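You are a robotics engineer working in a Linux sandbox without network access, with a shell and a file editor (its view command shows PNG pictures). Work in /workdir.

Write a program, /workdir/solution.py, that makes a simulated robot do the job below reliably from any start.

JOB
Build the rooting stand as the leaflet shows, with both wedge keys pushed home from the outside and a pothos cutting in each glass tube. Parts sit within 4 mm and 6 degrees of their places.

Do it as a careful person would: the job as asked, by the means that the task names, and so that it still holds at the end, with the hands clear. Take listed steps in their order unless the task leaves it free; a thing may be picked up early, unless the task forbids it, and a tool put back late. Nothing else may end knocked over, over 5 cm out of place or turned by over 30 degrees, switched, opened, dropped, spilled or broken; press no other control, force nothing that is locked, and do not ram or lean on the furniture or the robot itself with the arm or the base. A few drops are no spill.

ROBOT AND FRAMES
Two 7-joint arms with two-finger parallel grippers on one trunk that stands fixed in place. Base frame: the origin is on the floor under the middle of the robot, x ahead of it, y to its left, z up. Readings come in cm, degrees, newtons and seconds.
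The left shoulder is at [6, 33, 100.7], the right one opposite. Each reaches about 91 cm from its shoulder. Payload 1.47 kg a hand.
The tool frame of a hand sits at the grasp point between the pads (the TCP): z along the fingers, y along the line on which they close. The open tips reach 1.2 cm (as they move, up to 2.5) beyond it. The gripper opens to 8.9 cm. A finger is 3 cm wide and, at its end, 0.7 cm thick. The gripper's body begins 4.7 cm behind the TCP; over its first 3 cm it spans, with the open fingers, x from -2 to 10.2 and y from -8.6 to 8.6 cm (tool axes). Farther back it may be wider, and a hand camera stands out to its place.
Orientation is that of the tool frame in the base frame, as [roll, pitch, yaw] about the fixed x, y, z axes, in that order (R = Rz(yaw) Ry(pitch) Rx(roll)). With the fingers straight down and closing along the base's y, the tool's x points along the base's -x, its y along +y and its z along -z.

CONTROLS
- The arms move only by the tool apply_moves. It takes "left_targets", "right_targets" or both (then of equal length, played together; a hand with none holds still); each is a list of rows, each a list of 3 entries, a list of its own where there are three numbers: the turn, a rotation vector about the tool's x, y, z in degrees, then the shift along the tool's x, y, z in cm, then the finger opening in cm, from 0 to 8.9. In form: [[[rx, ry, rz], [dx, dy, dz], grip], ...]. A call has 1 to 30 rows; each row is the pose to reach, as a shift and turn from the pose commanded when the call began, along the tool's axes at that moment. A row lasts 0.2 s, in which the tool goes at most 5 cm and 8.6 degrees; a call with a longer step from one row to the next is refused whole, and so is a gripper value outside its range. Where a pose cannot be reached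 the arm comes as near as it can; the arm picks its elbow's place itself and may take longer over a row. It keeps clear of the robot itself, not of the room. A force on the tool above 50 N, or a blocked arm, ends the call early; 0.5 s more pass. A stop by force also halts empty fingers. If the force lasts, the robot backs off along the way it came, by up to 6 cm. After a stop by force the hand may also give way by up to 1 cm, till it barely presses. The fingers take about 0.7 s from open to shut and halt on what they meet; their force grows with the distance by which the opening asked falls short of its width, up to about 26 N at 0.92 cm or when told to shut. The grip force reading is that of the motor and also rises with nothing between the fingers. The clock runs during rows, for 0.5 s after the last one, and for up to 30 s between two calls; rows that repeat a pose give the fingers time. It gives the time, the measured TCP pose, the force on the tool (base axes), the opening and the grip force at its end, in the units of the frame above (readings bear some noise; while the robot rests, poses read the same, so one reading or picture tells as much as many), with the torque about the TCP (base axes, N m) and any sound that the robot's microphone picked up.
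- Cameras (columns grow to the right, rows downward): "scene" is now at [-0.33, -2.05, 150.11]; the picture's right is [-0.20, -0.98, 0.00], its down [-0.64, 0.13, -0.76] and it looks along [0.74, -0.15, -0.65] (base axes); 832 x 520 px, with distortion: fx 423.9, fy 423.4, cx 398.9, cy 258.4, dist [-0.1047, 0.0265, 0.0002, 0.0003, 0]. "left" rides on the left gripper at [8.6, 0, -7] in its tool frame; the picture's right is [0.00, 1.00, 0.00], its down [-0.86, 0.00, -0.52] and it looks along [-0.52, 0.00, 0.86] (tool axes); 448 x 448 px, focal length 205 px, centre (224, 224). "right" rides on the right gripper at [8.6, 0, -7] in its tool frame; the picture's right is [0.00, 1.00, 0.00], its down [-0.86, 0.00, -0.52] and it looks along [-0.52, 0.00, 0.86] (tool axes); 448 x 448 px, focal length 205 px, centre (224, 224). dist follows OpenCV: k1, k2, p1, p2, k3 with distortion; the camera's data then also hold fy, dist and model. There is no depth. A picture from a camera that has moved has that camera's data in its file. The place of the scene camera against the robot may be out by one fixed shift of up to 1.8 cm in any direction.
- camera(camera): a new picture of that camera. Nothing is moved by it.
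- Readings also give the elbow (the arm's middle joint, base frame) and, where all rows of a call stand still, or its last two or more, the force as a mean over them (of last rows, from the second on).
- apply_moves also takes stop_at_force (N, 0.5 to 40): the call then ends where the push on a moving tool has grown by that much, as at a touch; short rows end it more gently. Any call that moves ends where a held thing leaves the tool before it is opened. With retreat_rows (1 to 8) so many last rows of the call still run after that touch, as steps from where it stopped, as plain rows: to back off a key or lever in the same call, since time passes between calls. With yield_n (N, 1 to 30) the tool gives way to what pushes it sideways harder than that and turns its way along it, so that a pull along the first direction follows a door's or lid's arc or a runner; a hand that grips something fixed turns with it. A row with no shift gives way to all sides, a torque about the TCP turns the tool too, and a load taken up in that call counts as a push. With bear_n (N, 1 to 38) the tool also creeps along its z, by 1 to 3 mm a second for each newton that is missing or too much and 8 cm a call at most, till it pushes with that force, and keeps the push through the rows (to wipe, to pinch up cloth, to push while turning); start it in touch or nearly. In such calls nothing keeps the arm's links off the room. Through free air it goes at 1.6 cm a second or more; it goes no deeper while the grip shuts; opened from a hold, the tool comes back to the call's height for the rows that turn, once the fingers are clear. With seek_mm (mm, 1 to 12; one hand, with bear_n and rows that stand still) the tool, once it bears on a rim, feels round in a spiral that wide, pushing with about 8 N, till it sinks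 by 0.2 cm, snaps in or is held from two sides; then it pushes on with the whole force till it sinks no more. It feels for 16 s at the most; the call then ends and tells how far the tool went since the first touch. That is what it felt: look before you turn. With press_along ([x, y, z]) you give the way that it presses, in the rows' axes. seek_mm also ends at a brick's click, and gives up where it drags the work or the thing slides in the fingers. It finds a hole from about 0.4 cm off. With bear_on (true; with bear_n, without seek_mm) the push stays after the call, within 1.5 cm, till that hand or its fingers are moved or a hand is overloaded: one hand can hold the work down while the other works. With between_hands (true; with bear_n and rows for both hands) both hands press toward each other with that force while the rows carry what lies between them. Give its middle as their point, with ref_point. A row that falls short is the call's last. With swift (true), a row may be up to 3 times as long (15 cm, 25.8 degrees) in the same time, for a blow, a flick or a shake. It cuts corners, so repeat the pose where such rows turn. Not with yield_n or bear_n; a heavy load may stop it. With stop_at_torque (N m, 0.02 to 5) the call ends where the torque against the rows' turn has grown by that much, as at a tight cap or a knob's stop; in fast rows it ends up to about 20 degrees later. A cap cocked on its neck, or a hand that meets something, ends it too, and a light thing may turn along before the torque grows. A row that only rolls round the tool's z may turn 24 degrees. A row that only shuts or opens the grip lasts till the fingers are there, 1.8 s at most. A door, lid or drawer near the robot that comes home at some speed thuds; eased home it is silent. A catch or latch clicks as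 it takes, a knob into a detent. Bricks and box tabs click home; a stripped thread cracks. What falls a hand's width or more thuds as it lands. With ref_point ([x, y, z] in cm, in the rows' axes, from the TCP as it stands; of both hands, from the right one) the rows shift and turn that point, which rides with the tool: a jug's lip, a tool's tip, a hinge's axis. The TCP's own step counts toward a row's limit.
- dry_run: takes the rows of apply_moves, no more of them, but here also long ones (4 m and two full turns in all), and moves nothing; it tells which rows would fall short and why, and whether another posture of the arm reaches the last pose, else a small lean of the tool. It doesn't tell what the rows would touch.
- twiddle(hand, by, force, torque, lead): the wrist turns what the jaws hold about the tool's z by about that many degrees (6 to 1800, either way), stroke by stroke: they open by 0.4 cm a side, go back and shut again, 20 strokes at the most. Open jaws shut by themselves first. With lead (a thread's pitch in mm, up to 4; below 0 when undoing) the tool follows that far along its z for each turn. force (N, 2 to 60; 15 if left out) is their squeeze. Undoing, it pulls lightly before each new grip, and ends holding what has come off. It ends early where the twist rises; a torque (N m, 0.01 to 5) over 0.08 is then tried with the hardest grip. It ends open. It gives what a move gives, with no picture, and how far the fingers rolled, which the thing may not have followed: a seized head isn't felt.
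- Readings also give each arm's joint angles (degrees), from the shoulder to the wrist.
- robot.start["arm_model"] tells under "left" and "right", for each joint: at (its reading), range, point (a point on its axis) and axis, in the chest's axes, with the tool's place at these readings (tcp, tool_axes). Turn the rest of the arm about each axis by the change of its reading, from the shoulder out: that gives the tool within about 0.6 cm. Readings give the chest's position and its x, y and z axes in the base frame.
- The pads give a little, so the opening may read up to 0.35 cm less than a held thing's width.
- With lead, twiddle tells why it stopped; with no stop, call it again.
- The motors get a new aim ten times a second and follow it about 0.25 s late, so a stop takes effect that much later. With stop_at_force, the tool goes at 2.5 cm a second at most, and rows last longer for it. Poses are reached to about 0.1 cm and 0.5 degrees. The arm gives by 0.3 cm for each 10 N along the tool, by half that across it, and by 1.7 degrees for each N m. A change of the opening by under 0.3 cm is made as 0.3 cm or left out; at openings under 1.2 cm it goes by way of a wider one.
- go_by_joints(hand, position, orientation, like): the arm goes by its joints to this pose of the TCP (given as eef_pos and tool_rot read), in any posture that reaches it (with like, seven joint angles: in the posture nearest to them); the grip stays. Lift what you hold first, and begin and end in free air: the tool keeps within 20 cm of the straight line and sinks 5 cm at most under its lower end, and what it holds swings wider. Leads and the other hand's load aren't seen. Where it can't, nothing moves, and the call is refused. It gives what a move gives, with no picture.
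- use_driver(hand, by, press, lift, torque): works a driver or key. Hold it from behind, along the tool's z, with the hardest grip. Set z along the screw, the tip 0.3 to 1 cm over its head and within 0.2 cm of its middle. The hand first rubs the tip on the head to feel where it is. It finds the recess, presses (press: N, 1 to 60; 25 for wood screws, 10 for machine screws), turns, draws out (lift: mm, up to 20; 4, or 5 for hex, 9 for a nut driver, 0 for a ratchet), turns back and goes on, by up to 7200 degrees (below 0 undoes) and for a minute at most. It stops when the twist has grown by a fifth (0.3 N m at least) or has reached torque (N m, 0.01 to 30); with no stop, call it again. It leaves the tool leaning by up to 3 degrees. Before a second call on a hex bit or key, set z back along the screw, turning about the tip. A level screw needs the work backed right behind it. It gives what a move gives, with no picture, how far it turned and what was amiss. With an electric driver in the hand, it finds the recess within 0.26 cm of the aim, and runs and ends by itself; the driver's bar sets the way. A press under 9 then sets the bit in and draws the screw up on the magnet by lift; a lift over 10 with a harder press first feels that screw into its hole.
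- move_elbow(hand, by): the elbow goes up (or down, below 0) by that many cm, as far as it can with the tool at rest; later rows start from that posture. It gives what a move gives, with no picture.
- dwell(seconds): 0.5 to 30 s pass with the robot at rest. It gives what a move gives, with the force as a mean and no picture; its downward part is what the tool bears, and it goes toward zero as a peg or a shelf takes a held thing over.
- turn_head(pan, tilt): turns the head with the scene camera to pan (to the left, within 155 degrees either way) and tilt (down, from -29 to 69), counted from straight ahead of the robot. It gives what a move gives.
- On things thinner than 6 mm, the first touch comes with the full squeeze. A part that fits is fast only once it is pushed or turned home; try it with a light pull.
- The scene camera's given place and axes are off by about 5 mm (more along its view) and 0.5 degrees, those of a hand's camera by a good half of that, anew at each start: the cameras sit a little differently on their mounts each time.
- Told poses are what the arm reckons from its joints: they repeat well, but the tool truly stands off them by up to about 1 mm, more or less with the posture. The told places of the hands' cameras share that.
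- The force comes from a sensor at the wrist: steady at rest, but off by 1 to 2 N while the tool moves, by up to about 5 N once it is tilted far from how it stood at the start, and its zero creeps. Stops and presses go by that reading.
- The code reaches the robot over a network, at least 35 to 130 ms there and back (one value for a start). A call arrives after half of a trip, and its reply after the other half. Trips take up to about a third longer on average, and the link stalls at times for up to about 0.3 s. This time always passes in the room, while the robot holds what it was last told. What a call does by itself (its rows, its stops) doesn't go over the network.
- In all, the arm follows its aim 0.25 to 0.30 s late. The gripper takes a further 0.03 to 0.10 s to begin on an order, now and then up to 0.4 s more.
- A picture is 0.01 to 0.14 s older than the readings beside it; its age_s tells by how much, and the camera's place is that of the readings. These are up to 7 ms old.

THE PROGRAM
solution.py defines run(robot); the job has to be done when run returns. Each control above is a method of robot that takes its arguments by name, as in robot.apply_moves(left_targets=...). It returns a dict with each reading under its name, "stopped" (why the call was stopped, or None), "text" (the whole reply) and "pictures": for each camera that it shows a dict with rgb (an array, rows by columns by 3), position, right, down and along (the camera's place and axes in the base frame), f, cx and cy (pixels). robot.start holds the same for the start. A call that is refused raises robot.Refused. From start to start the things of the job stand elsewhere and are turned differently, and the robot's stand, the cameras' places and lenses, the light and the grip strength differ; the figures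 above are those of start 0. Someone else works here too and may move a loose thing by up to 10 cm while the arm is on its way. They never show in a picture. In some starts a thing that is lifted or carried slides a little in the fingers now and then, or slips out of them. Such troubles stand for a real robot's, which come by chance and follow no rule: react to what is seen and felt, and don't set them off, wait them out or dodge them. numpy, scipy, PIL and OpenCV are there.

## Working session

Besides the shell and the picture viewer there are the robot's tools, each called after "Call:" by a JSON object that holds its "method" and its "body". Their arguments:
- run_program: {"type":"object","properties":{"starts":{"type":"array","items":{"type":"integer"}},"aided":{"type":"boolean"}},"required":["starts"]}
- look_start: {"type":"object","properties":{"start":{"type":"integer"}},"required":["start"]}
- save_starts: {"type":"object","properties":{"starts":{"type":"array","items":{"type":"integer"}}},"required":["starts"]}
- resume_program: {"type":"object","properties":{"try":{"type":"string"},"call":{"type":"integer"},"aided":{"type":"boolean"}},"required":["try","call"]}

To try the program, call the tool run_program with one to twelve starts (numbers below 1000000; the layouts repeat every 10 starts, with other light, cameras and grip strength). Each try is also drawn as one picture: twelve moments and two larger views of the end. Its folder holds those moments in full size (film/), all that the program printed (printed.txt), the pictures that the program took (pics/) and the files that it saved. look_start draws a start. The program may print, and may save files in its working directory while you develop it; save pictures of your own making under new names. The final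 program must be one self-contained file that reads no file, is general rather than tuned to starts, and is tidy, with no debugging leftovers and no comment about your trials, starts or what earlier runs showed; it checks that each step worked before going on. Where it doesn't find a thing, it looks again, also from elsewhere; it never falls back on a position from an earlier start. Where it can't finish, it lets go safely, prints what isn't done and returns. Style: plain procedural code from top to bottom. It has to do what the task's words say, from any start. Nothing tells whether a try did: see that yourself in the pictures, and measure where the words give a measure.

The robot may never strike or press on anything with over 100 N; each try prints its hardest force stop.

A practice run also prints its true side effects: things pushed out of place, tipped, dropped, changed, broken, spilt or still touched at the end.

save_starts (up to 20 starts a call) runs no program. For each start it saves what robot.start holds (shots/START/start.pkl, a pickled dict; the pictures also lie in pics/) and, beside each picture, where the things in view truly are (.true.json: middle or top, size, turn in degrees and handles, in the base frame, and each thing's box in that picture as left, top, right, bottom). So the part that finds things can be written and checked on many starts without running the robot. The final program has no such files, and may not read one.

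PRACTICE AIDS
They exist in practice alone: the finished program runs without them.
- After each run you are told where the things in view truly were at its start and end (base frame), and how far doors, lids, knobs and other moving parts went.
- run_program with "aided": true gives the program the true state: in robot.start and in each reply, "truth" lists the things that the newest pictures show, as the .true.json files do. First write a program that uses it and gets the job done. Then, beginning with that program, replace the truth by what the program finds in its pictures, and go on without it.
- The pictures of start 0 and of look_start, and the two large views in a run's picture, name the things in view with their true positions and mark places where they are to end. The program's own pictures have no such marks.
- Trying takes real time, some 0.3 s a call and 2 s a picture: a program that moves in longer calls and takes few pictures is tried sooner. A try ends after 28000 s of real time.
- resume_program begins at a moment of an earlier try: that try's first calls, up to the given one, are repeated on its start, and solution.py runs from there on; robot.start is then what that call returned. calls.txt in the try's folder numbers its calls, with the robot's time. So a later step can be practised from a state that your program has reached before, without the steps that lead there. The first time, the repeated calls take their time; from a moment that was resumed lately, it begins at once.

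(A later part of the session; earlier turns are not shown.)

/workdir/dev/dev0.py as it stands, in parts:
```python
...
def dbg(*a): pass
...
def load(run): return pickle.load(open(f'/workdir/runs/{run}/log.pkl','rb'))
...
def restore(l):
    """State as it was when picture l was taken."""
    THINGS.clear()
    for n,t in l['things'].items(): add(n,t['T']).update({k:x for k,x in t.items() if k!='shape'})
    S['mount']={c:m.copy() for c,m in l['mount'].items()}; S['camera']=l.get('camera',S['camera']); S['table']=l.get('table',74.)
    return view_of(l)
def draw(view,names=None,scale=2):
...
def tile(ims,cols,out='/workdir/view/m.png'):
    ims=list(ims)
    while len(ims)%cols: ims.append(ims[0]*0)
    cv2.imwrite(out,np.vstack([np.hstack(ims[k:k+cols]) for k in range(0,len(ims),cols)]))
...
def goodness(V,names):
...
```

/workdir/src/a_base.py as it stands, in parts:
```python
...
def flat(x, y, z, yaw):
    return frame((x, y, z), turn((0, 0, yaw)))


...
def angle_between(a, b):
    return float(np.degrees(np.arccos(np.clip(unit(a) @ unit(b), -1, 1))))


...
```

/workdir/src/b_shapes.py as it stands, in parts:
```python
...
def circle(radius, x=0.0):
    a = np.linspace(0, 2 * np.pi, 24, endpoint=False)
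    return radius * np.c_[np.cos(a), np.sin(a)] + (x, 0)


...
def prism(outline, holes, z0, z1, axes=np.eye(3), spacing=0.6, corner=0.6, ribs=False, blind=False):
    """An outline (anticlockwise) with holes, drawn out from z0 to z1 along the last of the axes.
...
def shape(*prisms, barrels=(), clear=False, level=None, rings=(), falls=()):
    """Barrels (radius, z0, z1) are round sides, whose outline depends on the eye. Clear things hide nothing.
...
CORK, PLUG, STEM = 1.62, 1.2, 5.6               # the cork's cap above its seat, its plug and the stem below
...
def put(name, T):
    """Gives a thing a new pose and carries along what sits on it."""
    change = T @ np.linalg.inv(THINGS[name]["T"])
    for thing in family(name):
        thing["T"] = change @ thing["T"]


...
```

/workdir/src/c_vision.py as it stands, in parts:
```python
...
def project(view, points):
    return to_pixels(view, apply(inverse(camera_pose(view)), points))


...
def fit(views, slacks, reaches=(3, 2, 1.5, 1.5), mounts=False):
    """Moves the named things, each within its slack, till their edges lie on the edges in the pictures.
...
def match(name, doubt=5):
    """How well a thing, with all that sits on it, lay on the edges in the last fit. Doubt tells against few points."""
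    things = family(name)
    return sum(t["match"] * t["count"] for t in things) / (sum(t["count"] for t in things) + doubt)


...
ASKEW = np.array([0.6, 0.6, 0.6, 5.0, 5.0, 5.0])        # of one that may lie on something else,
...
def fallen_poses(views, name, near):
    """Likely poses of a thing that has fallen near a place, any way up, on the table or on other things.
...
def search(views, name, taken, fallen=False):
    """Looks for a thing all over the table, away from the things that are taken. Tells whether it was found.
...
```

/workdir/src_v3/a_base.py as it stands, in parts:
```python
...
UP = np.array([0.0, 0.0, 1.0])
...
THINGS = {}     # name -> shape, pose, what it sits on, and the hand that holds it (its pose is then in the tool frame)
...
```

```bash
cd /workdir && cat src/g_job.py src/z_debug.py; ls dev; cat dev/fall.py dev/dropdata.py dev/v.py
```

```text
# ---------------------------------------------------------------- fitting the parts

FOOT = BASE_TOP - TENON     # the height of an upright's foot over the base's
DECK = FOOT + LONG_STEP + RAIL
TUBE_FOOT = 0.8
TAPS = [(0, 0), (-1, 0), (1, 0), (0, 1), (0, -1), (-1, 1), (1, -1), (-1, -1), (1, 1), (-2, 0), (2, 0), (0, 2), (0, -2)]


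def seat(name, x, z, yaw=0):
    """A part's pose in the stand, turned end for end if that is nearer to how it is now."""
    T = pose("base") @ flat(x, 0, z, yaw)
    return T if T[:3, 0] @ pose(name)[:3, 0] > 0 else T @ flat(0, 0, 0, 180)


def present(name, place):
    """Carries the held part to a place by the stand, and looks at both from there."""
    for _ in range(3):
        carry(name, place())
        view = picture(THINGS[name]["hand"])
        if still_there("base", [view]):
            measure_held(name, view)
            return
        find_again("base")
    raise Trouble("the stand does not show where it should")


def feel_in(name, goal, entries, spread=0.08, push=5.0, short=0.0):
    """Lowers the held part into its seat. Where it lands on the rim of an opening, it tries a little to the side."""
    for height in entries:
        for tap in TAPS:
            aside = shifted(goal, spread * np.r_[tap, 0])
            bring(name, shifted(aside, (height + 0.4) * UP), step=0.4, stop_at_force=4)
            bring(name, shifted(aside, (height - 0.55) * UP), step=0.12, stop_at_force=2.5)
            dbg('      tap', name, height, tap, _f(pose(name)[:3, 3] - goal[:3, 3]), _f(turn_of(pose(name)[:3, :3] @ goal[:3, :3].T)))  # DEBUG
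            if pose(name)[2, 3] < goal[2, 3] + height - 0.35:
                goal = aside
                break
        else:
            raise Trouble(f"the {name} does not go in")
    bring(name, shifted(goal, (short + 0.5) * UP), step=0.4, stop_at_force=push)
    landed = bring(name, shifted(goal, (short or -0.9) * UP), step=0.1, stop_at_force=push)
    dbg('      end', name, _f(pose(name)[:3, 3] - goal[:3, 3]), _f(turn_of(pose(name)[:3, :3] @ goal[:3, :3].T)))  # DEBUG
    if pose(name)[2, 3] > goal[2, 3] + short + 0.45 or not (landed or short):
        raise Trouble(f"the {name} does not come to rest in its seat")


def sits(name, local, views):
    """Tells whether a part shows in its seat, given in the base's frame. If it shows higher up, it gets that pose."""
    thing, trials = THINGS[name], []
    thing.update(on="base", T=pose("base") @ local)
    if not still_there("base", views):
        return False
    goal = pose(name)
    for height in (0, 0.8, 1.6, 2.4):
        put(name, shifted(goal, height * UP))
        fit(views, {name: SEATED * (2, 2, 2, 1, 1, 1)})
        trials.append((match(name) - 0.05 * (height > 0), pose(name)))
    score, T = max(trials, key=lambda trial: trial[0])
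    dbg('   sits', name, _f([t[0] for t in trials]), _f(T[:3, 3] - goal[:3, 3]))  # DEBUG
    high = T[2, 3] > goal[2, 3] + 0.4
    thing.update(lost=score < FOUND, T=T if high else goal)
    return score >= FOUND and not high


def insert(name, goal, entries, **how):
    """Puts the held part into its seat and sees that it sits there, if need be from other places too."""
    thing = THINGS[name]
    hand, local = thing["hand"], inverse(pose("base")) @ goal
    try:
        feel_in(name, goal, entries, **how)
        let_go(name, "base")
    except Trouble:
        if thing["hand"]:
            raise
    for azimuth in (None, 0, 35):
        if azimuth is not None:
            top = apply(pose("base") @ local, thing["shape"]["level"] * UP)
            go(hand, viewpoint(hand, top, 24, azimuth * (1 if hand == "right" else -1), 65))
        if sits(name, local, [picture(hand)]):
            return
    if thing["lost"]:
        thing["on"], thing["T"] = thing["origin"]
    raise Trouble(f"the {name} does not sit in its place")


def fit_upright(name, x):
    take(name, upright_by_top, lambda: [seat(name, x, FOOT + h) for h in (0, 3)])
    present(name, lambda: seat(name, x, FOOT + TENON + 1.3))
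    insert(name, seat(name, x, FOOT), [TENON])


def fit_rail(name, step):
    over = FOOT + UPRIGHT_TOP + 1.0

    def goals():
        return [seat(name, 0, z) for z in (FOOT + step, over)]

    make_takeable(name, board_by_holes, goals, heading(goals()[0][:3, 0]))
    take(name, board_by_holes, goals)
    present(name, lambda: shifted(seat(name, 0, over), (-7, 0, 0)))
    bring(name, seat(name, 0, over))
    insert(name, seat(name, 0, FOOT + step), [z - step for z in (UPRIGHT_TOP, LONG_STEP) if z > step])


def upright_at(side):
    return max(("upright 1", "upright 2"), key=lambda name: side * pose(name)[1, 3])


def key_seat(side, out=0.0, up=0.0):
    """A key's pose in the upright on one side, drawn out and raised by so much."""
    hole = apply(pose(upright_at(side)), (0, 0, LONG_STEP + RAIL))
    return frame(hole, pose("base")[:3, :3]) @ flat(side * (0.6 - KEY_HEAD + out), 0, up, 90 - 90 * side)


def look_at_upright(side, views):
    if not still_there("base", views):
        raise Trouble("the stand does not show where it should")
    fit(views, {upright_at(side): SEATED})


def start_key(name, side):
    """Lays the key on the long rail, outside the upright, and slides its tongue halfway into the hole."""
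    hand = HANDS[side < 0]
    options, goals = lambda name: key_by_head(name, [hand]), lambda: [key_seat(side), key_seat(side, 4.5, 1.2)]
    make_takeable(name, options, goals, heading(key_seat(side)[:3, 0]))
    take(name, options, goals)
    present(name, lambda: key_seat(side, 4.5, 1.2))
    bring(name, key_seat(side, 2.9, 1.2), key_seat(side, 2.9, 0.7))
    look_at_upright(side, [picture(hand)])
    bring(name, key_seat(side, 2.9, -0.5), step=0.08, stop_at_force=1.5)
    up = (inverse(key_seat(side)) @ pose(name))[2, 3] + 0.1
    dbg('      touch', name, _f((inverse(key_seat(side)) @ pose(name))[:3, 3]))  # DEBUG
    for aside in (0, 0.09, -0.09, 0.18, -0.18):
        start, end = (key_seat(side, out, up) @ frame((0, aside, 0)) for out in (2.9, 1.1))
        bring(name, shifted(start, 0.3 * UP), start, step=0.3)
        before = force(hand)
        stopped = bring(name, end, step=0.15, stop_at_force=2)
        dbg('      end', name, aside, _f((inverse(key_seat(side)) @ pose(name))[:3, 3]), _f(force(hand) - before))  # DEBUG
        if not stopped and (force(hand) - before) @ end[:3, 0] < 0.9:
            let_go(name, "base")
            return
        bring(name, start, step=0.5)
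    raise Trouble(f"the {name} does not go into its hole")


def key_gap(name, side, views):
    """How far the key's head stands off its upright."""
    trials = []
    for out in np.arange(0, 3.0, 0.4):
        put(name, key_seat(side, out))
        fit(views, {name: np.array([0.3, 0.08, 0.02, 0.1, 0.1, 2.0])})
        trials.append((match(name), pose(name)))
    score, T = max(trials, key=lambda trial: trial[0])
    put(name, T)
    dbg('      gap', name, _f([t[0] for t in trials]), THINGS[name]['count'], _f((inverse(key_seat(side)) @ T)[:3, 3]))  # DEBUG
    if score < FOUND:
        raise Trouble(f"the {name} does not show on the rail")
    return max(0.0, (inverse(key_seat(side)) @ T)[0, 3])


def press_key(name, side):
    """Pinches the key's head and the upright together, which drives the wedge home without pushing the stand."""
    hand, home = HANDS[side < 0], 1.2 + 2 - KEY_HEAD

    def pinch():
        point = apply(key_seat(side), (2 - home / 2, 0.75 * side, 0.9))
        return fingers_at(point, along(pose("base"), -90) + 90, 15, home)

    park(other(hand))
    go(hand, drawn_back(pinch(), 5), 6.0)
    views = [picture(hand)]
    look_at_upright(side, views)
    out = key_gap(name, side, views)
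    if out < 0.12:
        return
    grip(hand, home + 2 * out + 0.8)
    move(hand, pinch(), stop_at_force=4)
    grip(hand, home + out + 0.3)
    width = grip(hand, 0)
    grip(hand, width + 0.9)
    move(hand, drawn_back(S["aim"][hand], 5))
    views = [picture(hand)]
    look_at_upright(side, views)
    if key_gap(name, side, views) > 0.3 or abs(width - home) > 0.3:
        raise Trouble(f"the {name} is not home")


def fit_tube(name, x):
    options = lambda name: round_by_side(name, TUBE_TOP - 2.0, 2.66, 1.8, (50, 55, 60, 65, 45, 40))
    take(name, options, lambda: [seat(name, x, z, 90) for z in (2.4, DECK + 1.5)], rise=3.4)
    present(name, lambda: seat(name, x, DECK + 1.2, 90))
    goal = seat(name, x, TUBE_FOOT, 90)
    corner = apply(tool_for(name, goal), (-1.5, 0, tip_reach(2.66)))[2] - pose("base")[2, 3] - DECK
    short = max(0.0, (0.8 if abs(x) > 5 else 0.25) - corner)
    insert(name, goal, [z - TUBE_FOOT - 0.5 for z in (DECK, FOOT + WIDE_STEP + RAIL)], short=short)


def fit_cutting(name, x):
    top = TUBE_FOOT + TUBE_TOP
    options = lambda name: round_by_side(name, 0.15, 3.2, 2.5, (55, 60, 65, 50, 45))
    take(name, options, lambda: [seat(name, x, z, 90) for z in (top, top + STEM + 1.5)], rise=STEM + 1)
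    present(name, lambda: seat(name, x, top + STEM + 1.2, 90))
    insert(name, seat(name, x, top, 90), [STEM, PLUG], spread=0.15, push=2.5)


# ---------------------------------------------------------------- the job

def attempt(step, name, *arguments):
    """Runs a step. After trouble it looks for what is lost and tries again; after more, from the beginning."""
    for count in range(6):
        try:
            if base_is_off():
                slide_base_back()
            if count in (2, 4):
                put_back()
                for hand in HANDS:
                    all_in_place(overview(hand))
            for lost in [n for n in roots() if THINGS[n]["lost"]]:
                look_for(lost)
            if THINGS[name]["lost"] and name in roots():
                raise Trouble(f"the {name} was not found")
            return step(name, *arguments)
        except (Trouble, S["robot"].Refused) as trouble:
            print(f"Try {count + 1}: {trouble}")
            dbg('TROUBLE', trouble)  # DEBUG
    raise Trouble(f"the {name} is not in its place")


def in_order(kind, count, key):
    return sorted((f"{kind} {k + 1}" for k in range(count)), key=lambda name: pose(name)[key])


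def steps():
    """The steps of the job, in the leaflet's order."""
    keys = list(zip(in_order("key", 2, (1, 0)), (-1, 1)))
    return ([(bring_near, "long rail")]
            + [(fit_upright, name, x) for name, x in zip(in_order("upright", 2, (1, 3)), (-SLOT, SLOT))]
            + [(fit_rail, "wide rail", WIDE_STEP), (fit_rail, "long rail", LONG_STEP)]
            + [(step, *key) for key in keys for step in (start_key, press_key)]
            + [(fit_tube, name, x) for name, x in zip(in_order("tube", 4, (0, 3)), HOLES[::-1])]
            + [(press_key, *key) for key in keys[::-1]]
            + [(fit_cutting, name, x) for name, x in zip(in_order("cutting", 4, (0, 3)), HOLES[::-1])])


def stand_clear():
    """Puts back what is still held and takes the hands away."""
    for action in (put_back, lambda: park("left"), lambda: park("right")):
        try:
            action()
        except (Trouble, S["robot"].Refused) as trouble:
            print(f"While standing clear: {trouble}")


def run(robot):
    begin(robot)
    left_to_do = None
    try:
        survey()
        left_to_do = steps()
        while left_to_do:
            attempt(*left_to_do[0])
            left_to_do.pop(0)
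        print("The rooting stand is built.")
    except (Trouble, robot.Refused) as trouble:
        parts = dict.fromkeys(step[1] for step in left_to_do) if left_to_do else ["all parts"]
        print(f"Stopped: {trouble}. Not done: {', '.join(parts)}.")
    stand_clear()


# ---- DEBUG ONLY
import pickle, traceback
LOG = []
_DBG = open('dbg.txt', 'w')
def dbg(*a): print(*a, file=_DBG, flush=True)
_picture, _move, _travel, _grip = picture, move, travel, grip
def _now(): return '%6.1f' % S['last']['time']
class _Spy:
    def __init__(self, robot): self._r = robot; self.n = 0; self.reply = None
    def __getattr__(self, k):
        a = getattr(self._r, k)
        if k in ('start', 'Refused') or not callable(a): return a
        def call(*p, **kw):
            self.n += 1; self.reply = a(*p, **kw); return self.reply
        return call
def _tag(): return '#%d %s' % (S['robot'].n, _now())
def picture(camera):
    v = _picture(camera); reply = S['robot'].reply
    LOG.append(dict(name='%03d' % len(LOG), cam=camera, pic=reply['pictures'][camera], truth=reply.get('truth'), read={k: x for k, x in S['last'].items() if k not in ('pictures', 'truth')},
                    things={n: {k: x for k, x in t.items() if k != 'shape'} for n, t in THINGS.items()}, mount={c: m.copy() for c, m in S['mount'].items()}, camera=S['camera'], table=S['table'], call=S['robot'].n,
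                    state=__import__("copy").deepcopy({k: x for k, x in S.items() if k not in ("robot", "last")})))
    v['name'] = LOG[-1]['name']
    dbg(_tag(), 'pic', camera, LOG[-1]['name'])
    return v
def _sound():
    return [l for l in S['last']['text'].split('\n') if not l.startswith(('time', 'left_', 'right_', 'chest', 'head', 'truth', 'left joints', 'right joints')) and 'joints allow' not in l and l.strip()] or ''
def _f(a, n=2): return '[' + ' '.join(('%.*f' % (n, x)) for x in a) + ']'
def _report(kind, hand, goal, r):
    e = tool_pose(hand); L = S['last']
    dbg(_tag(), kind, hand[0], _f(goal[:3, 3]), 'e', _f(e[:3, 3] - goal[:3, 3]), _f(turn_of(e[:3, :3] @ goal[:3, :3].T), 1), 'F', _f(L[hand + '_ft_force'], 1), _f(L[hand + '_ft_torque']), 'w', L[hand + '_grip_width'], _f(L[hand + '_joint angles'], 0) if kind == 'travel' or r else '', 'elb', int(L[hand + '_elbow'][2]), r or '', _sound() if not r else '')
    return r
def move(hand, *goals, **k): return _report('move', hand, goals[-1], _move(hand, *goals, **k))
def travel(hand, goal): return _report('travel', hand, goal, _travel(hand, goal))
def grip(hand, width):
    r = _grip(hand, width); dbg(_tag(), 'grip', hand[0], round(width, 2), '->', r, S['last'][hand + '_finger_force'], _f(S['last'][hand + '_ft_force'], 1), _sound()); return r
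_run = run
def run(robot):
    np.set_printoptions(suppress=True, linewidth=200)
    try: _run(_Spy(robot))
    except BaseException: dbg(traceback.format_exc()); print(traceback.format_exc()[-600:])
    finally: pickle.dump(LOG, open('log.pkl', 'wb'))
def resume(robot, run, k):
    l = pickle.load(open(f'/workdir/runs/{run}/log.pkl', 'rb'))[k]
    S.clear(); THINGS.clear(); S.update(l['state']); S.update(robot=robot, last=robot.start, mount=l['mount'])
    if 'arm_model' not in robot.start: robot.start.update({k: v for k, v in pickle.load(open('/workdir/shots/0/start.pkl', 'rb')).items() if k not in robot.start})
    for k2, v in l['read'].items(): robot.start.setdefault(k2, v)
    S['aim'] = {h: tool_pose(h) for h in HANDS}; S['grip'] = dict(S['grip'])
    for n, t in l['things'].items(): add(n, t['T']).update(t)
# forced drops, for practising the recovery: DROPS = {name: how many times}
DROPS = {}; _ARM = {}
_carry = carry
def carry(name, goal, *a, **k):
    if DROPS.get(name, 0) > 0 and np.linalg.norm(goal[:3, 3] - pose(name)[:3, 3]) > 6:
        DROPS[name] -= 1; _ARM['name'] = name
    try: return _carry(name, goal, *a, **k)
    finally: _ARM.clear()
def _rng():
    if 'rng' not in globals(): globals()['rng'] = np.random.default_rng(int(1e3 * abs(np.sum(S['robot'].start['pictures']['left']['rgb'][::7, ::7]))) % 2**31)
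    return rng
def _apply_moves(self, **kw):
    key = [k for k in kw if k.endswith('_targets')][0]; rows = kw[key]
    def call(**kw):
        self.n += 1; self.reply = self._r.apply_moves(**kw); return self.reply
    if not _ARM or len(rows) < 4: return call(**kw)
    name = _ARM.pop('name'); w = THINGS[name]['way']['width']; k = int(_rng().integers(0, len(rows) - 2))
    dbg('FORCED DROP', name, k, len(rows))
    call(**{key: [r if i < k else [r[0], r[1], w + 0.5] for i, r in enumerate(rows[:k + 4])]})
    return dict(call(**{key: [[[0, 0, 0], [0, 0, 0], rows[0][2]]]}), stopped='the held thing left the tool')
_Spy.apply_moves = _apply_moves
build.sh
dev0.py
dropdata.py
events.py
explore_lib.py
fall.py
g.sh
kin.py
lay.py
mock.py
mont.py
r.py
rect.py
roc.py
roc2.py
roc3.py
s.sh
see.py
slides.py
surv.py
sway.py
t1.py
t2.py
t3.py
t4.py
t5.py
t6.py
t7.py
t_survey.py
tr.py
v.py
z.py
# the search for fallen things on logged drops
exec(open('/workdir/dev/dev0.py').read())
import re,glob
def cases(run):
    for line in open(f'/workdir/runs/{run}/dbg.txt'):
        m=re.match(r'DATA (.*?) (\d+) \[(.*)\]',line)
        if m: yield run,m.group(1),int(m.group(2)),np.array([float(x) for x in m.group(3).split()])
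C=[c for p in sys.argv[1:] for f in sorted(glob.glob(f'/workdir/runs/{p}*')) for c in cases(f.split('/')[-1])]
if '019' in sys.argv: C.append(('017_start66','long rail',12,np.array([55.7,8.6,78])))
ims=[]
for run,name,k,near in C:
    L=load(run); V=[restore(l) for l in L[k:k+3]]; t=THINGS[name]
    for x in THINGS.values(): x.setdefault('slots',{})
    t['slots']={t['on']:inverse(pose(t['on']))@t['T']} if t['on'] else t['slots']
    t.update(on=None,lost=True,T=flat(*near[:2],-100,90))
    t0=time.process_time(); ok=search(V,name,[n for n in roots() if n!=name],True); dt=time.process_time()-t0
    f=t['shape']; c=apply(t['T'],(f['low']+f['high'])/2)
    tr=[x for v in V for x in v['truth'] if x['name']==TRUE[name.rstrip(' 1234')]]; b=min(tr,key=lambda x:np.linalg.norm(c-x['centre']))
    print(run[-2:],name,ok,t['on'],S['trials'][:5],c.round(1),'tilt %.0f'%angle_between(t['T'][:3,2],UP),'| true',b['centre'],b['tilt'],'t %.1f'%dt)
    v=max(V,key=lambda v:len(visible_edges(v,t)[0])); px=project(v,c[None])[0]; im=draw(v,[name],2)
    im=np.pad(im,((200,200),(200,200),(0,0))); x,y=np.clip((px*2+200).astype(int),130,1160); ims.append(im[y-130:y+130,x-130:x+130])
tile(ims,5)
def _run(robot):
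    begin(robot); survey(); todo = steps()
    variant = int(round(pose('base')[1, 3] * 10)) % 1
    DROPS.update({n: 1 for n in VARIANT})
    for step in todo:
        if step[1] not in THINGS: continue
        if step[0] is press_key and 'key 1' in VARIANT: continue
        try: step[0](*step[1:])
        except Trouble as t:
            dbg('TROUBLE', t)
            if 'slipped' in str(t):
                hand = THINGS[step[1]]['way']['hand']
                dbg('DATA', step[1], len(LOG) - 0, _f(S['dropped'][:3, 3]))
                overview(hand); del THINGS[step[1]]
                if 'rail' in step[1] and step[0] is fit_rail or (step[1].startswith('upright') and not any(n.startswith('upright') for n in THINGS)): break
_let_go = let_go
def let_go(name, on=None):
    S['dropped'] = pose(name); return _let_go(name, on)
VARIANT=['key 1','key 2','tube 1','tube 3','cutting 1','cutting 2','cutting 4']
```

```bash
cd /workdir && cat dev/dev0.py && ls runs | tail -12 && time python3 dev/fall.py 019 2>&1 | tail -30; python3 -c "
import pickle
s=pickle.load(open('shots/0/start.pkl','rb')); print(s['arm_model']['left']['range'])"
```

```text
import pickle, sys, time
def dbg(*a): pass
for f in ('a_base','b_shapes','c_vision','d_motion','e_find','f_handle'):
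    exec(open(f'/workdir/src/{f}.py').read())
HAND_CAMERA = frame((8.65, 0, -7.0), turn((0, -31.1, 0)) @ turn((0, 0, 90)))
def reset():
    THINGS.clear(); S.update(mount={c:np.zeros(6) for c in HANDS},camera={c:HAND_CAMERA for c in HANDS},table=74.0)
reset()
np.set_printoptions(suppress=True,linewidth=170,precision=2)
def load(run): return pickle.load(open(f'/workdir/runs/{run}/log.pkl','rb'))
def view_of(l):
    S['last']=l['read']; shot=l['pic']
    return dict(hand=l['cam'], image=shot["rgb"].astype(np.float32), f=shot["f"], wobble=np.zeros(6), centre=np.array([shot["cx"], shot["cy"]]) - 0.5,
                tool={h: tool_pose(h) for h in HANDS}, width={h: opening(h) for h in HANDS}, name=l['name'], truth=l.get('truth'))
def views_of(run,names=None,cam=None):
    return [view_of(l) for l in load(run) if l['cam']!='scene' and (names is None or l['name'] in names) and (cam is None or l['cam']==cam)]
def restore(l):
    """State as it was when picture l was taken."""
    THINGS.clear()
    for n,t in l['things'].items(): add(n,t['T']).update({k:x for k,x in t.items() if k!='shape'})
    S['mount']={c:m.copy() for c,m in l['mount'].items()}; S['camera']=l.get('camera',S['camera']); S['table']=l.get('table',74.)
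    return view_of(l)
def draw(view,names=None,scale=2):
    im=cv2.resize(view['image'].astype(np.uint8)[:,:,::-1],None,fx=scale,fy=scale,interpolation=cv2.INTER_CUBIC)
    for n in names or THINGS:
        t=THINGS[n]; p,w,tr=visible_edges(view,t)
        if len(p)==0: continue
        l,px,nn,sl=edge_geometry(view,t,p,w)
        o,c=nearest_edges(view,px,nn,1.5)
        for q,oo,cc in zip(px,o,c):
            cv2.circle(im,tuple(np.round(((q+.5)*scale-.5)*16).astype(int)),12,(0,255,0) if abs(oo)<.7 and cc>2 else (0,0,255),-1,cv2.LINE_AA,4)
    cv2.putText(im,view.get('name',''),(4,16),0,.5,(0,255,255),1)
    return im
def tile(ims,cols,out='/workdir/view/m.png'):
    ims=list(ims)
    while len(ims)%cols: ims.append(ims[0]*0)
    cv2.imwrite(out,np.vstack([np.hstack(ims[k:k+cols]) for k in range(0,len(ims),cols)]))
def show(n):
    t=THINGS[n]; T=t['T']; return '%s p %s yaw %.2f lean %s match %.2f n %d'%(n,T[:3,3].round(2),heading(T[:3,0]),np.degrees(T[:2,2]).round(2),t['match'],t['count'])
def truth_of(run):
    out={}
    for l in load(run):
        for t in l['truth'] or []: out[(t['name'],tuple(t['centre']))]=t
    return list(out.values())
TRUE={'base':'stand base','wide rail':'wide rail','long rail':'long rail','block':'slotted block','tube holder':'tube holder','cutting holder':'cutting holder','key':'wedge key','upright':'stepped upright','tube':'glass tube','cutting':'pothos cutting'}
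def error(n,truth):
    T=THINGS[n]['T']; kind=n.rstrip(' 1234')
    c=[t for t in truth if t['name']==TRUE[kind]]
    t=min(c,key=lambda t:np.linalg.norm(np.array(t['centre'][:2])-T[:2,3]))
    yaw=t['yaw']+(90 if 'holder' in n else 0)
    return np.r_[T[:2,3]-t['centre'][:2],T[2,3]-t['foot_top_z'][0],wrap(heading(T[:3,0])-yaw,360 if kind=='key' else 180)]
def make(name):
    far=flat(0,0,-100,0); add(name,far)
    if name=='block':
        for k in (1,2): add(f'upright {k}',far@flat((k-1.5)*5.6,0,.3,0),name)
    if name=='tube holder':
        for k,x in enumerate(RACK_HOLES): add(f'tube {k+1}',far@flat(x,0,.6,0),name)
    if name=='cutting holder':
        for k,x in enumerate(RACK_HOLES): add(f'cutting {k+1}',far@flat(x,0,7.4,0),name)
def goodness(V,names):
    s=n=0
    for v in V:
        for nm in names:
            t=THINGS[nm]; p,w,tr=visible_edges(v,t)
            if len(p)<3: continue
            l,px,nn,sl=edge_geometry(v,t,p,w); o,c=nearest_edges(v,px,nn,1.5)
            s+=(np.exp(-(o/.6)**2)*np.clip((c-1.5)/4,0,1)).sum(); n+=len(p)
    return s/n
017_start69
018_start70
018_start72
018_start73
018_start75
018_start76
018_start77
018_start78
018_start79
019_start80
019_start81
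019_start84
80 long rail True None [0.89, 0.87, 0.67, 0.57, 0.49] [50.8  9.7 74.6] tilt 0 | true [50.8, 9.7, 74.7] 0 t 0.9
81 key 1 True None [0.81, 0.57, 0.53, 0.53, 0.51] [56.4  4.7 75.2] tilt 0 | true [56.3, 4.9, 75.2] 0 t 0.6
81 key 2 True None [0.85, 0.57, 0.51, 0.47, 0.45] [56.4  4.8 75.2] tilt 0 | true [56.3, 4.9, 75.2] 0 t 0.6
81 tube 1 False None [0.29, 0.25, 0.25, 0.24, 0.23] [ 65.9  -5.7 -93.2] tilt 0 | true [67.6, -18.6, 81.3] 0 t 1.5
81 tube 3 True None [0.46, 0.43, 0.39, 0.37, 0.36] [90.3 -1.5 75.4] tilt 90 | true [79.6, -11.2, 76.6] 101 t 1.3
81 cutting 1 True None [0.48, 0.46, 0.44, 0.41, 0.41] [61.6 -5.3 75.3] tilt 115 | true [61.2, -6.7, 75.6] 116 t 2.4
81 cutting 2 True None [0.56, 0.56, 0.49, 0.49, 0.49] [59.   2.5 75.5] tilt 115 | true [59.1, 2.4, 75.6] 113 t 2.3
84 key 1 True None [0.69, 0.48, 0.45, 0.44, 0.37] [57.  24.9 75.1] tilt 0 | true [57.0, 24.8, 75.2] 0 t 6.9
84 key 2 True None [0.73, 0.73, 0.72, 0.71, 0.7] [56.  24.9 75.1] tilt 0 | true [56.1, 24.8, 75.2] 0 t 7.0
84 tube 1 True tube holder [0.61, 0.45, 0.41, 0.39, 0.37] [ 56.9 -19.3  81.4] tilt 0 | true [56.8, -19.3, 81.3] 0 t 1.4
84 tube 3 True None [0.53, 0.53, 0.53, 0.48, 0.46] [90.  -8.8 76.5] tilt 74 | true [72.9, -17.6, 81.3] 0 t 1.4
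84 cutting 1 False None [0.4, 0.39, 0.39, 0.38, 0.37] [ 71.4  10.9 -99. ] tilt 0 | true [80.9, 10.7, 75.6] 90 t 2.5
84 cutting 2 False None [0.44, 0.37, 0.36, 0.36, 0.33] [ 59.4 -27.7 -99. ] tilt 0 | true [80.9, 10.7, 75.6] 90 t 2.3
66 long rail True None [0.78, 0.77, 0.77, 0.77, 0.73] [58.6  8.  76. ] tilt 0 | true [58.6, 8.0, 76.0] 0 t 2.2
[[-175.0, 175.0], [-116.0, 118.0], [-175.0, 175.0], [-3.0, 181.0], [-175.0, 175.0], [-95.0, 178.0], [-175.0, 175.0]]
real	0m32.596s
user	0m31.917s
sys	0m2.455s
```

View /workdir/view/m.png

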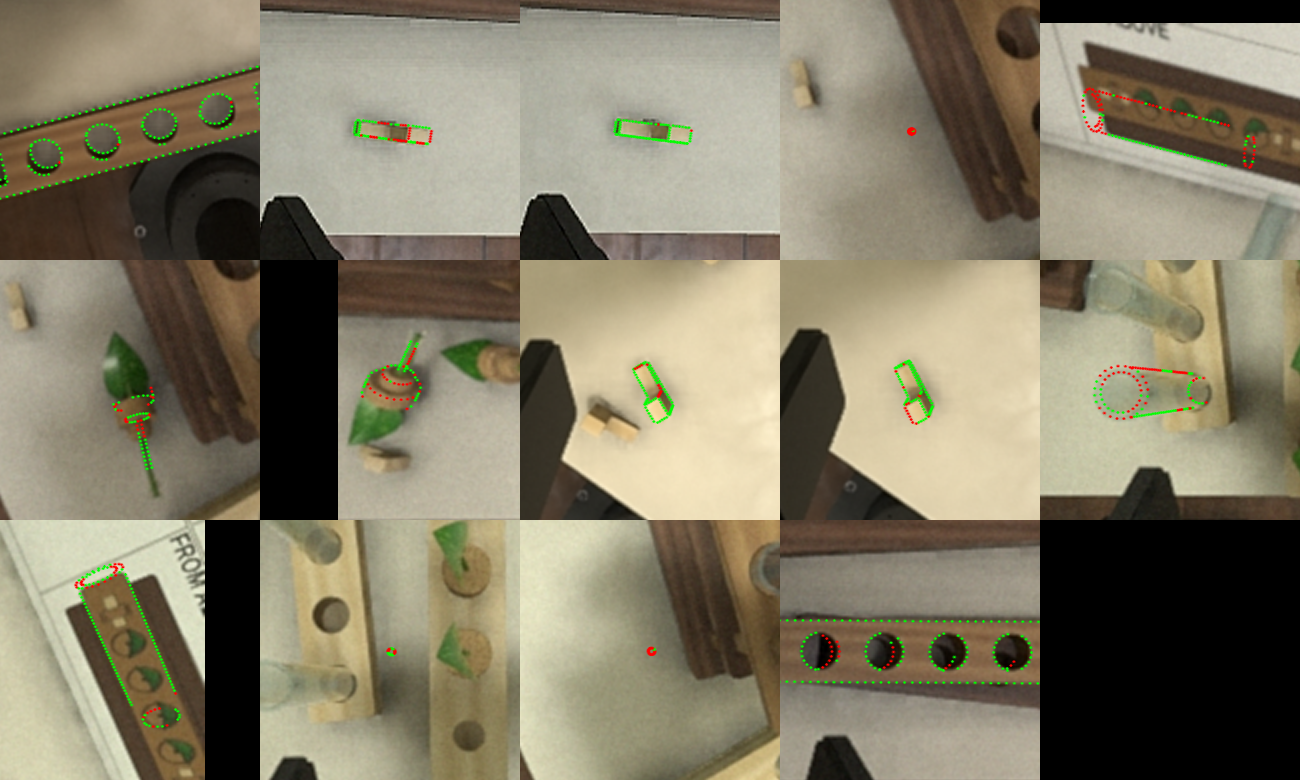

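```bash
cd /workdir && grep DATA runs/019_start8[14]/dbg.txt; cat > dev/t8.py <<'E'
exec(open('/workdir/dev/dev0.py').read())
ims=[]
def crop(v,c,r=36,s=5):
    px=project(v,np.array(c,float)[None])[0]; im=np.pad(v['image'].astype(np.uint8)[:,:,::-1],((r,r),(r,r),(0,0))); x,y=np.clip(px.astype(int),0,447)
    return cv2.resize(im[y:y+2*r,x:x+2*r],(260,260),interpolation=cv2.INTER_CUBIC)
import re
for run,name,c,r in (('019_start81','cutting 1',(61.2,-6.7,75.6),36),('019_start81','cutting 2',(59.1,2.4,75.6),36),('019_start84','cutting 1',(80.9,10.7,75.6),36),('019_start81','tube 3',(79.6,-11.2,76.6),56)):
    k=[int(m.group(1)) for m in re.finditer(f'DATA {name} (\\d+)',open(f'/workdir/runs/{run}/dbg.txt').read())][0]
    L=load(run)
    for l in L[k:k+3]: ims.append(crop(restore(l),c,r))
tile(ims,6)
E
python3 dev/t8.py
```

```text
runs/019_start81/dbg.txt:DATA key 1 43 [56.04 2.23 77.77]
runs/019_start81/dbg.txt:DATA key 2 49 [67.36 22.68 89.10]
runs/019_start81/dbg.txt:DATA tube 1 55 [65.91 -5.70 90.11]
runs/019_start81/dbg.txt:DATA tube 3 66 [70.39 -3.78 92.13]
runs/019_start81/dbg.txt:DATA cutting 1 77 [64.85 -8.97 97.15]
runs/019_start81/dbg.txt:DATA cutting 2 83 [69.73 3.40 97.18]
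runs/019_start84/dbg.txt:DATA key 1 41 [56.68 17.73 77.78]
runs/019_start84/dbg.txt:DATA key 2 47 [63.75 22.38 88.98]
runs/019_start84/dbg.txt:DATA tube 1 53 [56.80 -19.30 88.96]
runs/019_start84/dbg.txt:DATA tube 3 64 [67.55 -18.14 86.10]
runs/019_start84/dbg.txt:DATA cutting 1 75 [71.43 10.91 95.10]
runs/019_start84/dbg.txt:DATA cutting 2 81 [59.44 -27.67 97.16]
```

View /workdir/view/m.png

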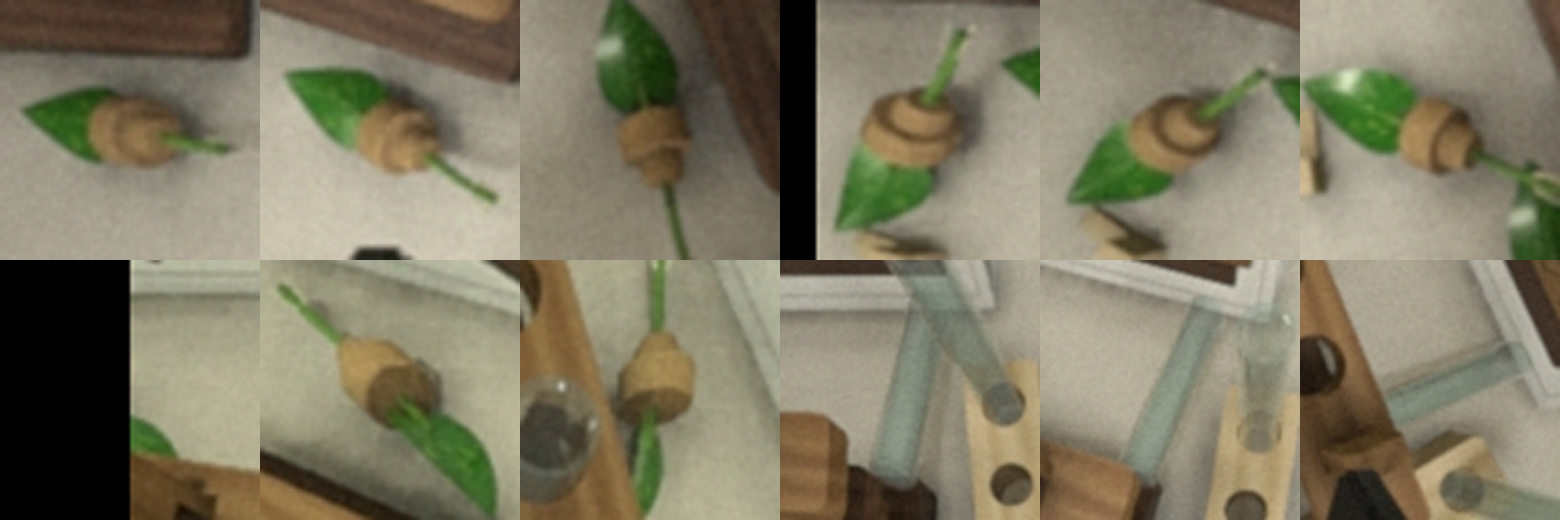

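```bash
cd /workdir && cat > dev/t8.py <<'E'
exec(open('/workdir/dev/dev0.py').read())
import re
cases=[]
for run,name,T0 in (('019_start81','cutting 1',None),('019_start81','cutting 2',None),('019_start84','cutting 1',(80.9,10.7))):
    m=re.search(f'DATA {name} (\\d+) \\[(.*)\\]',open(f'/workdir/runs/{run}/dbg.txt').read()); k=int(m.group(1)); near=[float(x) for x in m.group(2).split()]
    L=load(run); V=[restore(l) for l in L[k:k+3]]; t=THINGS[name]
    t.update(on=None,lost=True,T=flat(*(T0 or near[:2]),-100,90),slots={})
    best=(0,None)
    for T in fallen_poses(V,name,t['T'][:3,3]):
        put(name,T); fit(V,{name:ASKEW},(5,3,2,1.5))
        if match(name,35)>best[0] and (T0 is None or np.linalg.norm(t['T'][:2,3]-T0)<3): best=(match(name,35),t['T'])
    print(run,name,best[0],best[1][:3,3],angle_between(best[1][:3,2],UP))
    cases.append((L[k:k+3],name,best[1]))
pickle.dump(cases,open('/tmp/cut.pkl','wb'))
E
python3 dev/t8.py; cat > dev/t9.py <<'E'
exec(open('/workdir/dev/dev0.py').read())
cases=pickle.load(open('/tmp/cut.pkl','rb'))
def form(r,h,rp,lp,rs,r1):
    p=prism(circle(rp),[],-lp,0); p['edges']=p['edges'][p['edges'][:,0,2]<-0.1]
    return shape(prism(circle(r),[],0,h),p,barrels=[(r,0.3,h-0.3),(rs,-STEM+.5,-lp-.3),((rp+r1)/2,-lp+.3,-.2)],falls=[(0,-90,0)])
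def score(x,show=False):
    out=[];ims=[]
    for L,name,T in cases:
        V=[restore(l) for l in L]; t=THINGS[name]; t.update(on=None,shape=form(*x),T=T)
        fit(V,{name:ASKEW},(3,2,1.5,1.5)); out.append((goodness(V,[name]),match(name,35)))
        if show:
            for v in V:
                px=project(v,t['T'][None,:3,3])[0]; im=np.pad(draw(v,[name],4),((200,200),(200,200),(0,0))); a,b=np.clip((px*4+200).astype(int),130,2060); ims.append(im[b-130:b+130,a-130:a+130])
    if show: tile(ims,5); print(np.array(out))
    return np.mean(out,0)[0]
x=np.array([1.6,1.62,.98,1.2,.19,1.]); 
for it in range(2):
  for i,st in ((3,.15),(2,.08),(0,.05),(1,.1),(4,.03),(5,.1)):
    c=[(score(x+np.eye(6)[i]*st*d),d) for d in range(-3,4 if i!=3 else 7)]
    x=x+np.eye(6)[i]*st*max(c)[1]; print(i,x,[round(a,2) for a,_ in c])
score(x,True)
E
python3 dev/t9.py
```

```text
019_start81 cutting 1 0.5593869731800766 [61.04 -7.68 76.01] 112.77253250108748
019_start81 cutting 2 0.5307692307692308 [59.71  1.76 75.93] 110.23801922213165Traceback (most recent call last):
  File "/workdir/dev/t8.py", line 12, in <module>
    print(run,name,best[0],best[1][:3,3],angle_between(best[1][:3,2],UP))
                           ~~~~~~~^^^^^^
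TypeError: 'NoneType' object is not subscriptable
Traceback (most recent call last):
  File "/workdir/dev/t9.py", line 2, in <module>
    cases=pickle.load(open('/tmp/cut.pkl','rb'))
                      ~~~~^^^^^^^^^^^^^^^^^^^^^
FileNotFoundError: [Errno 2] No such file or directory: '/tmp/cut.pkl'
```

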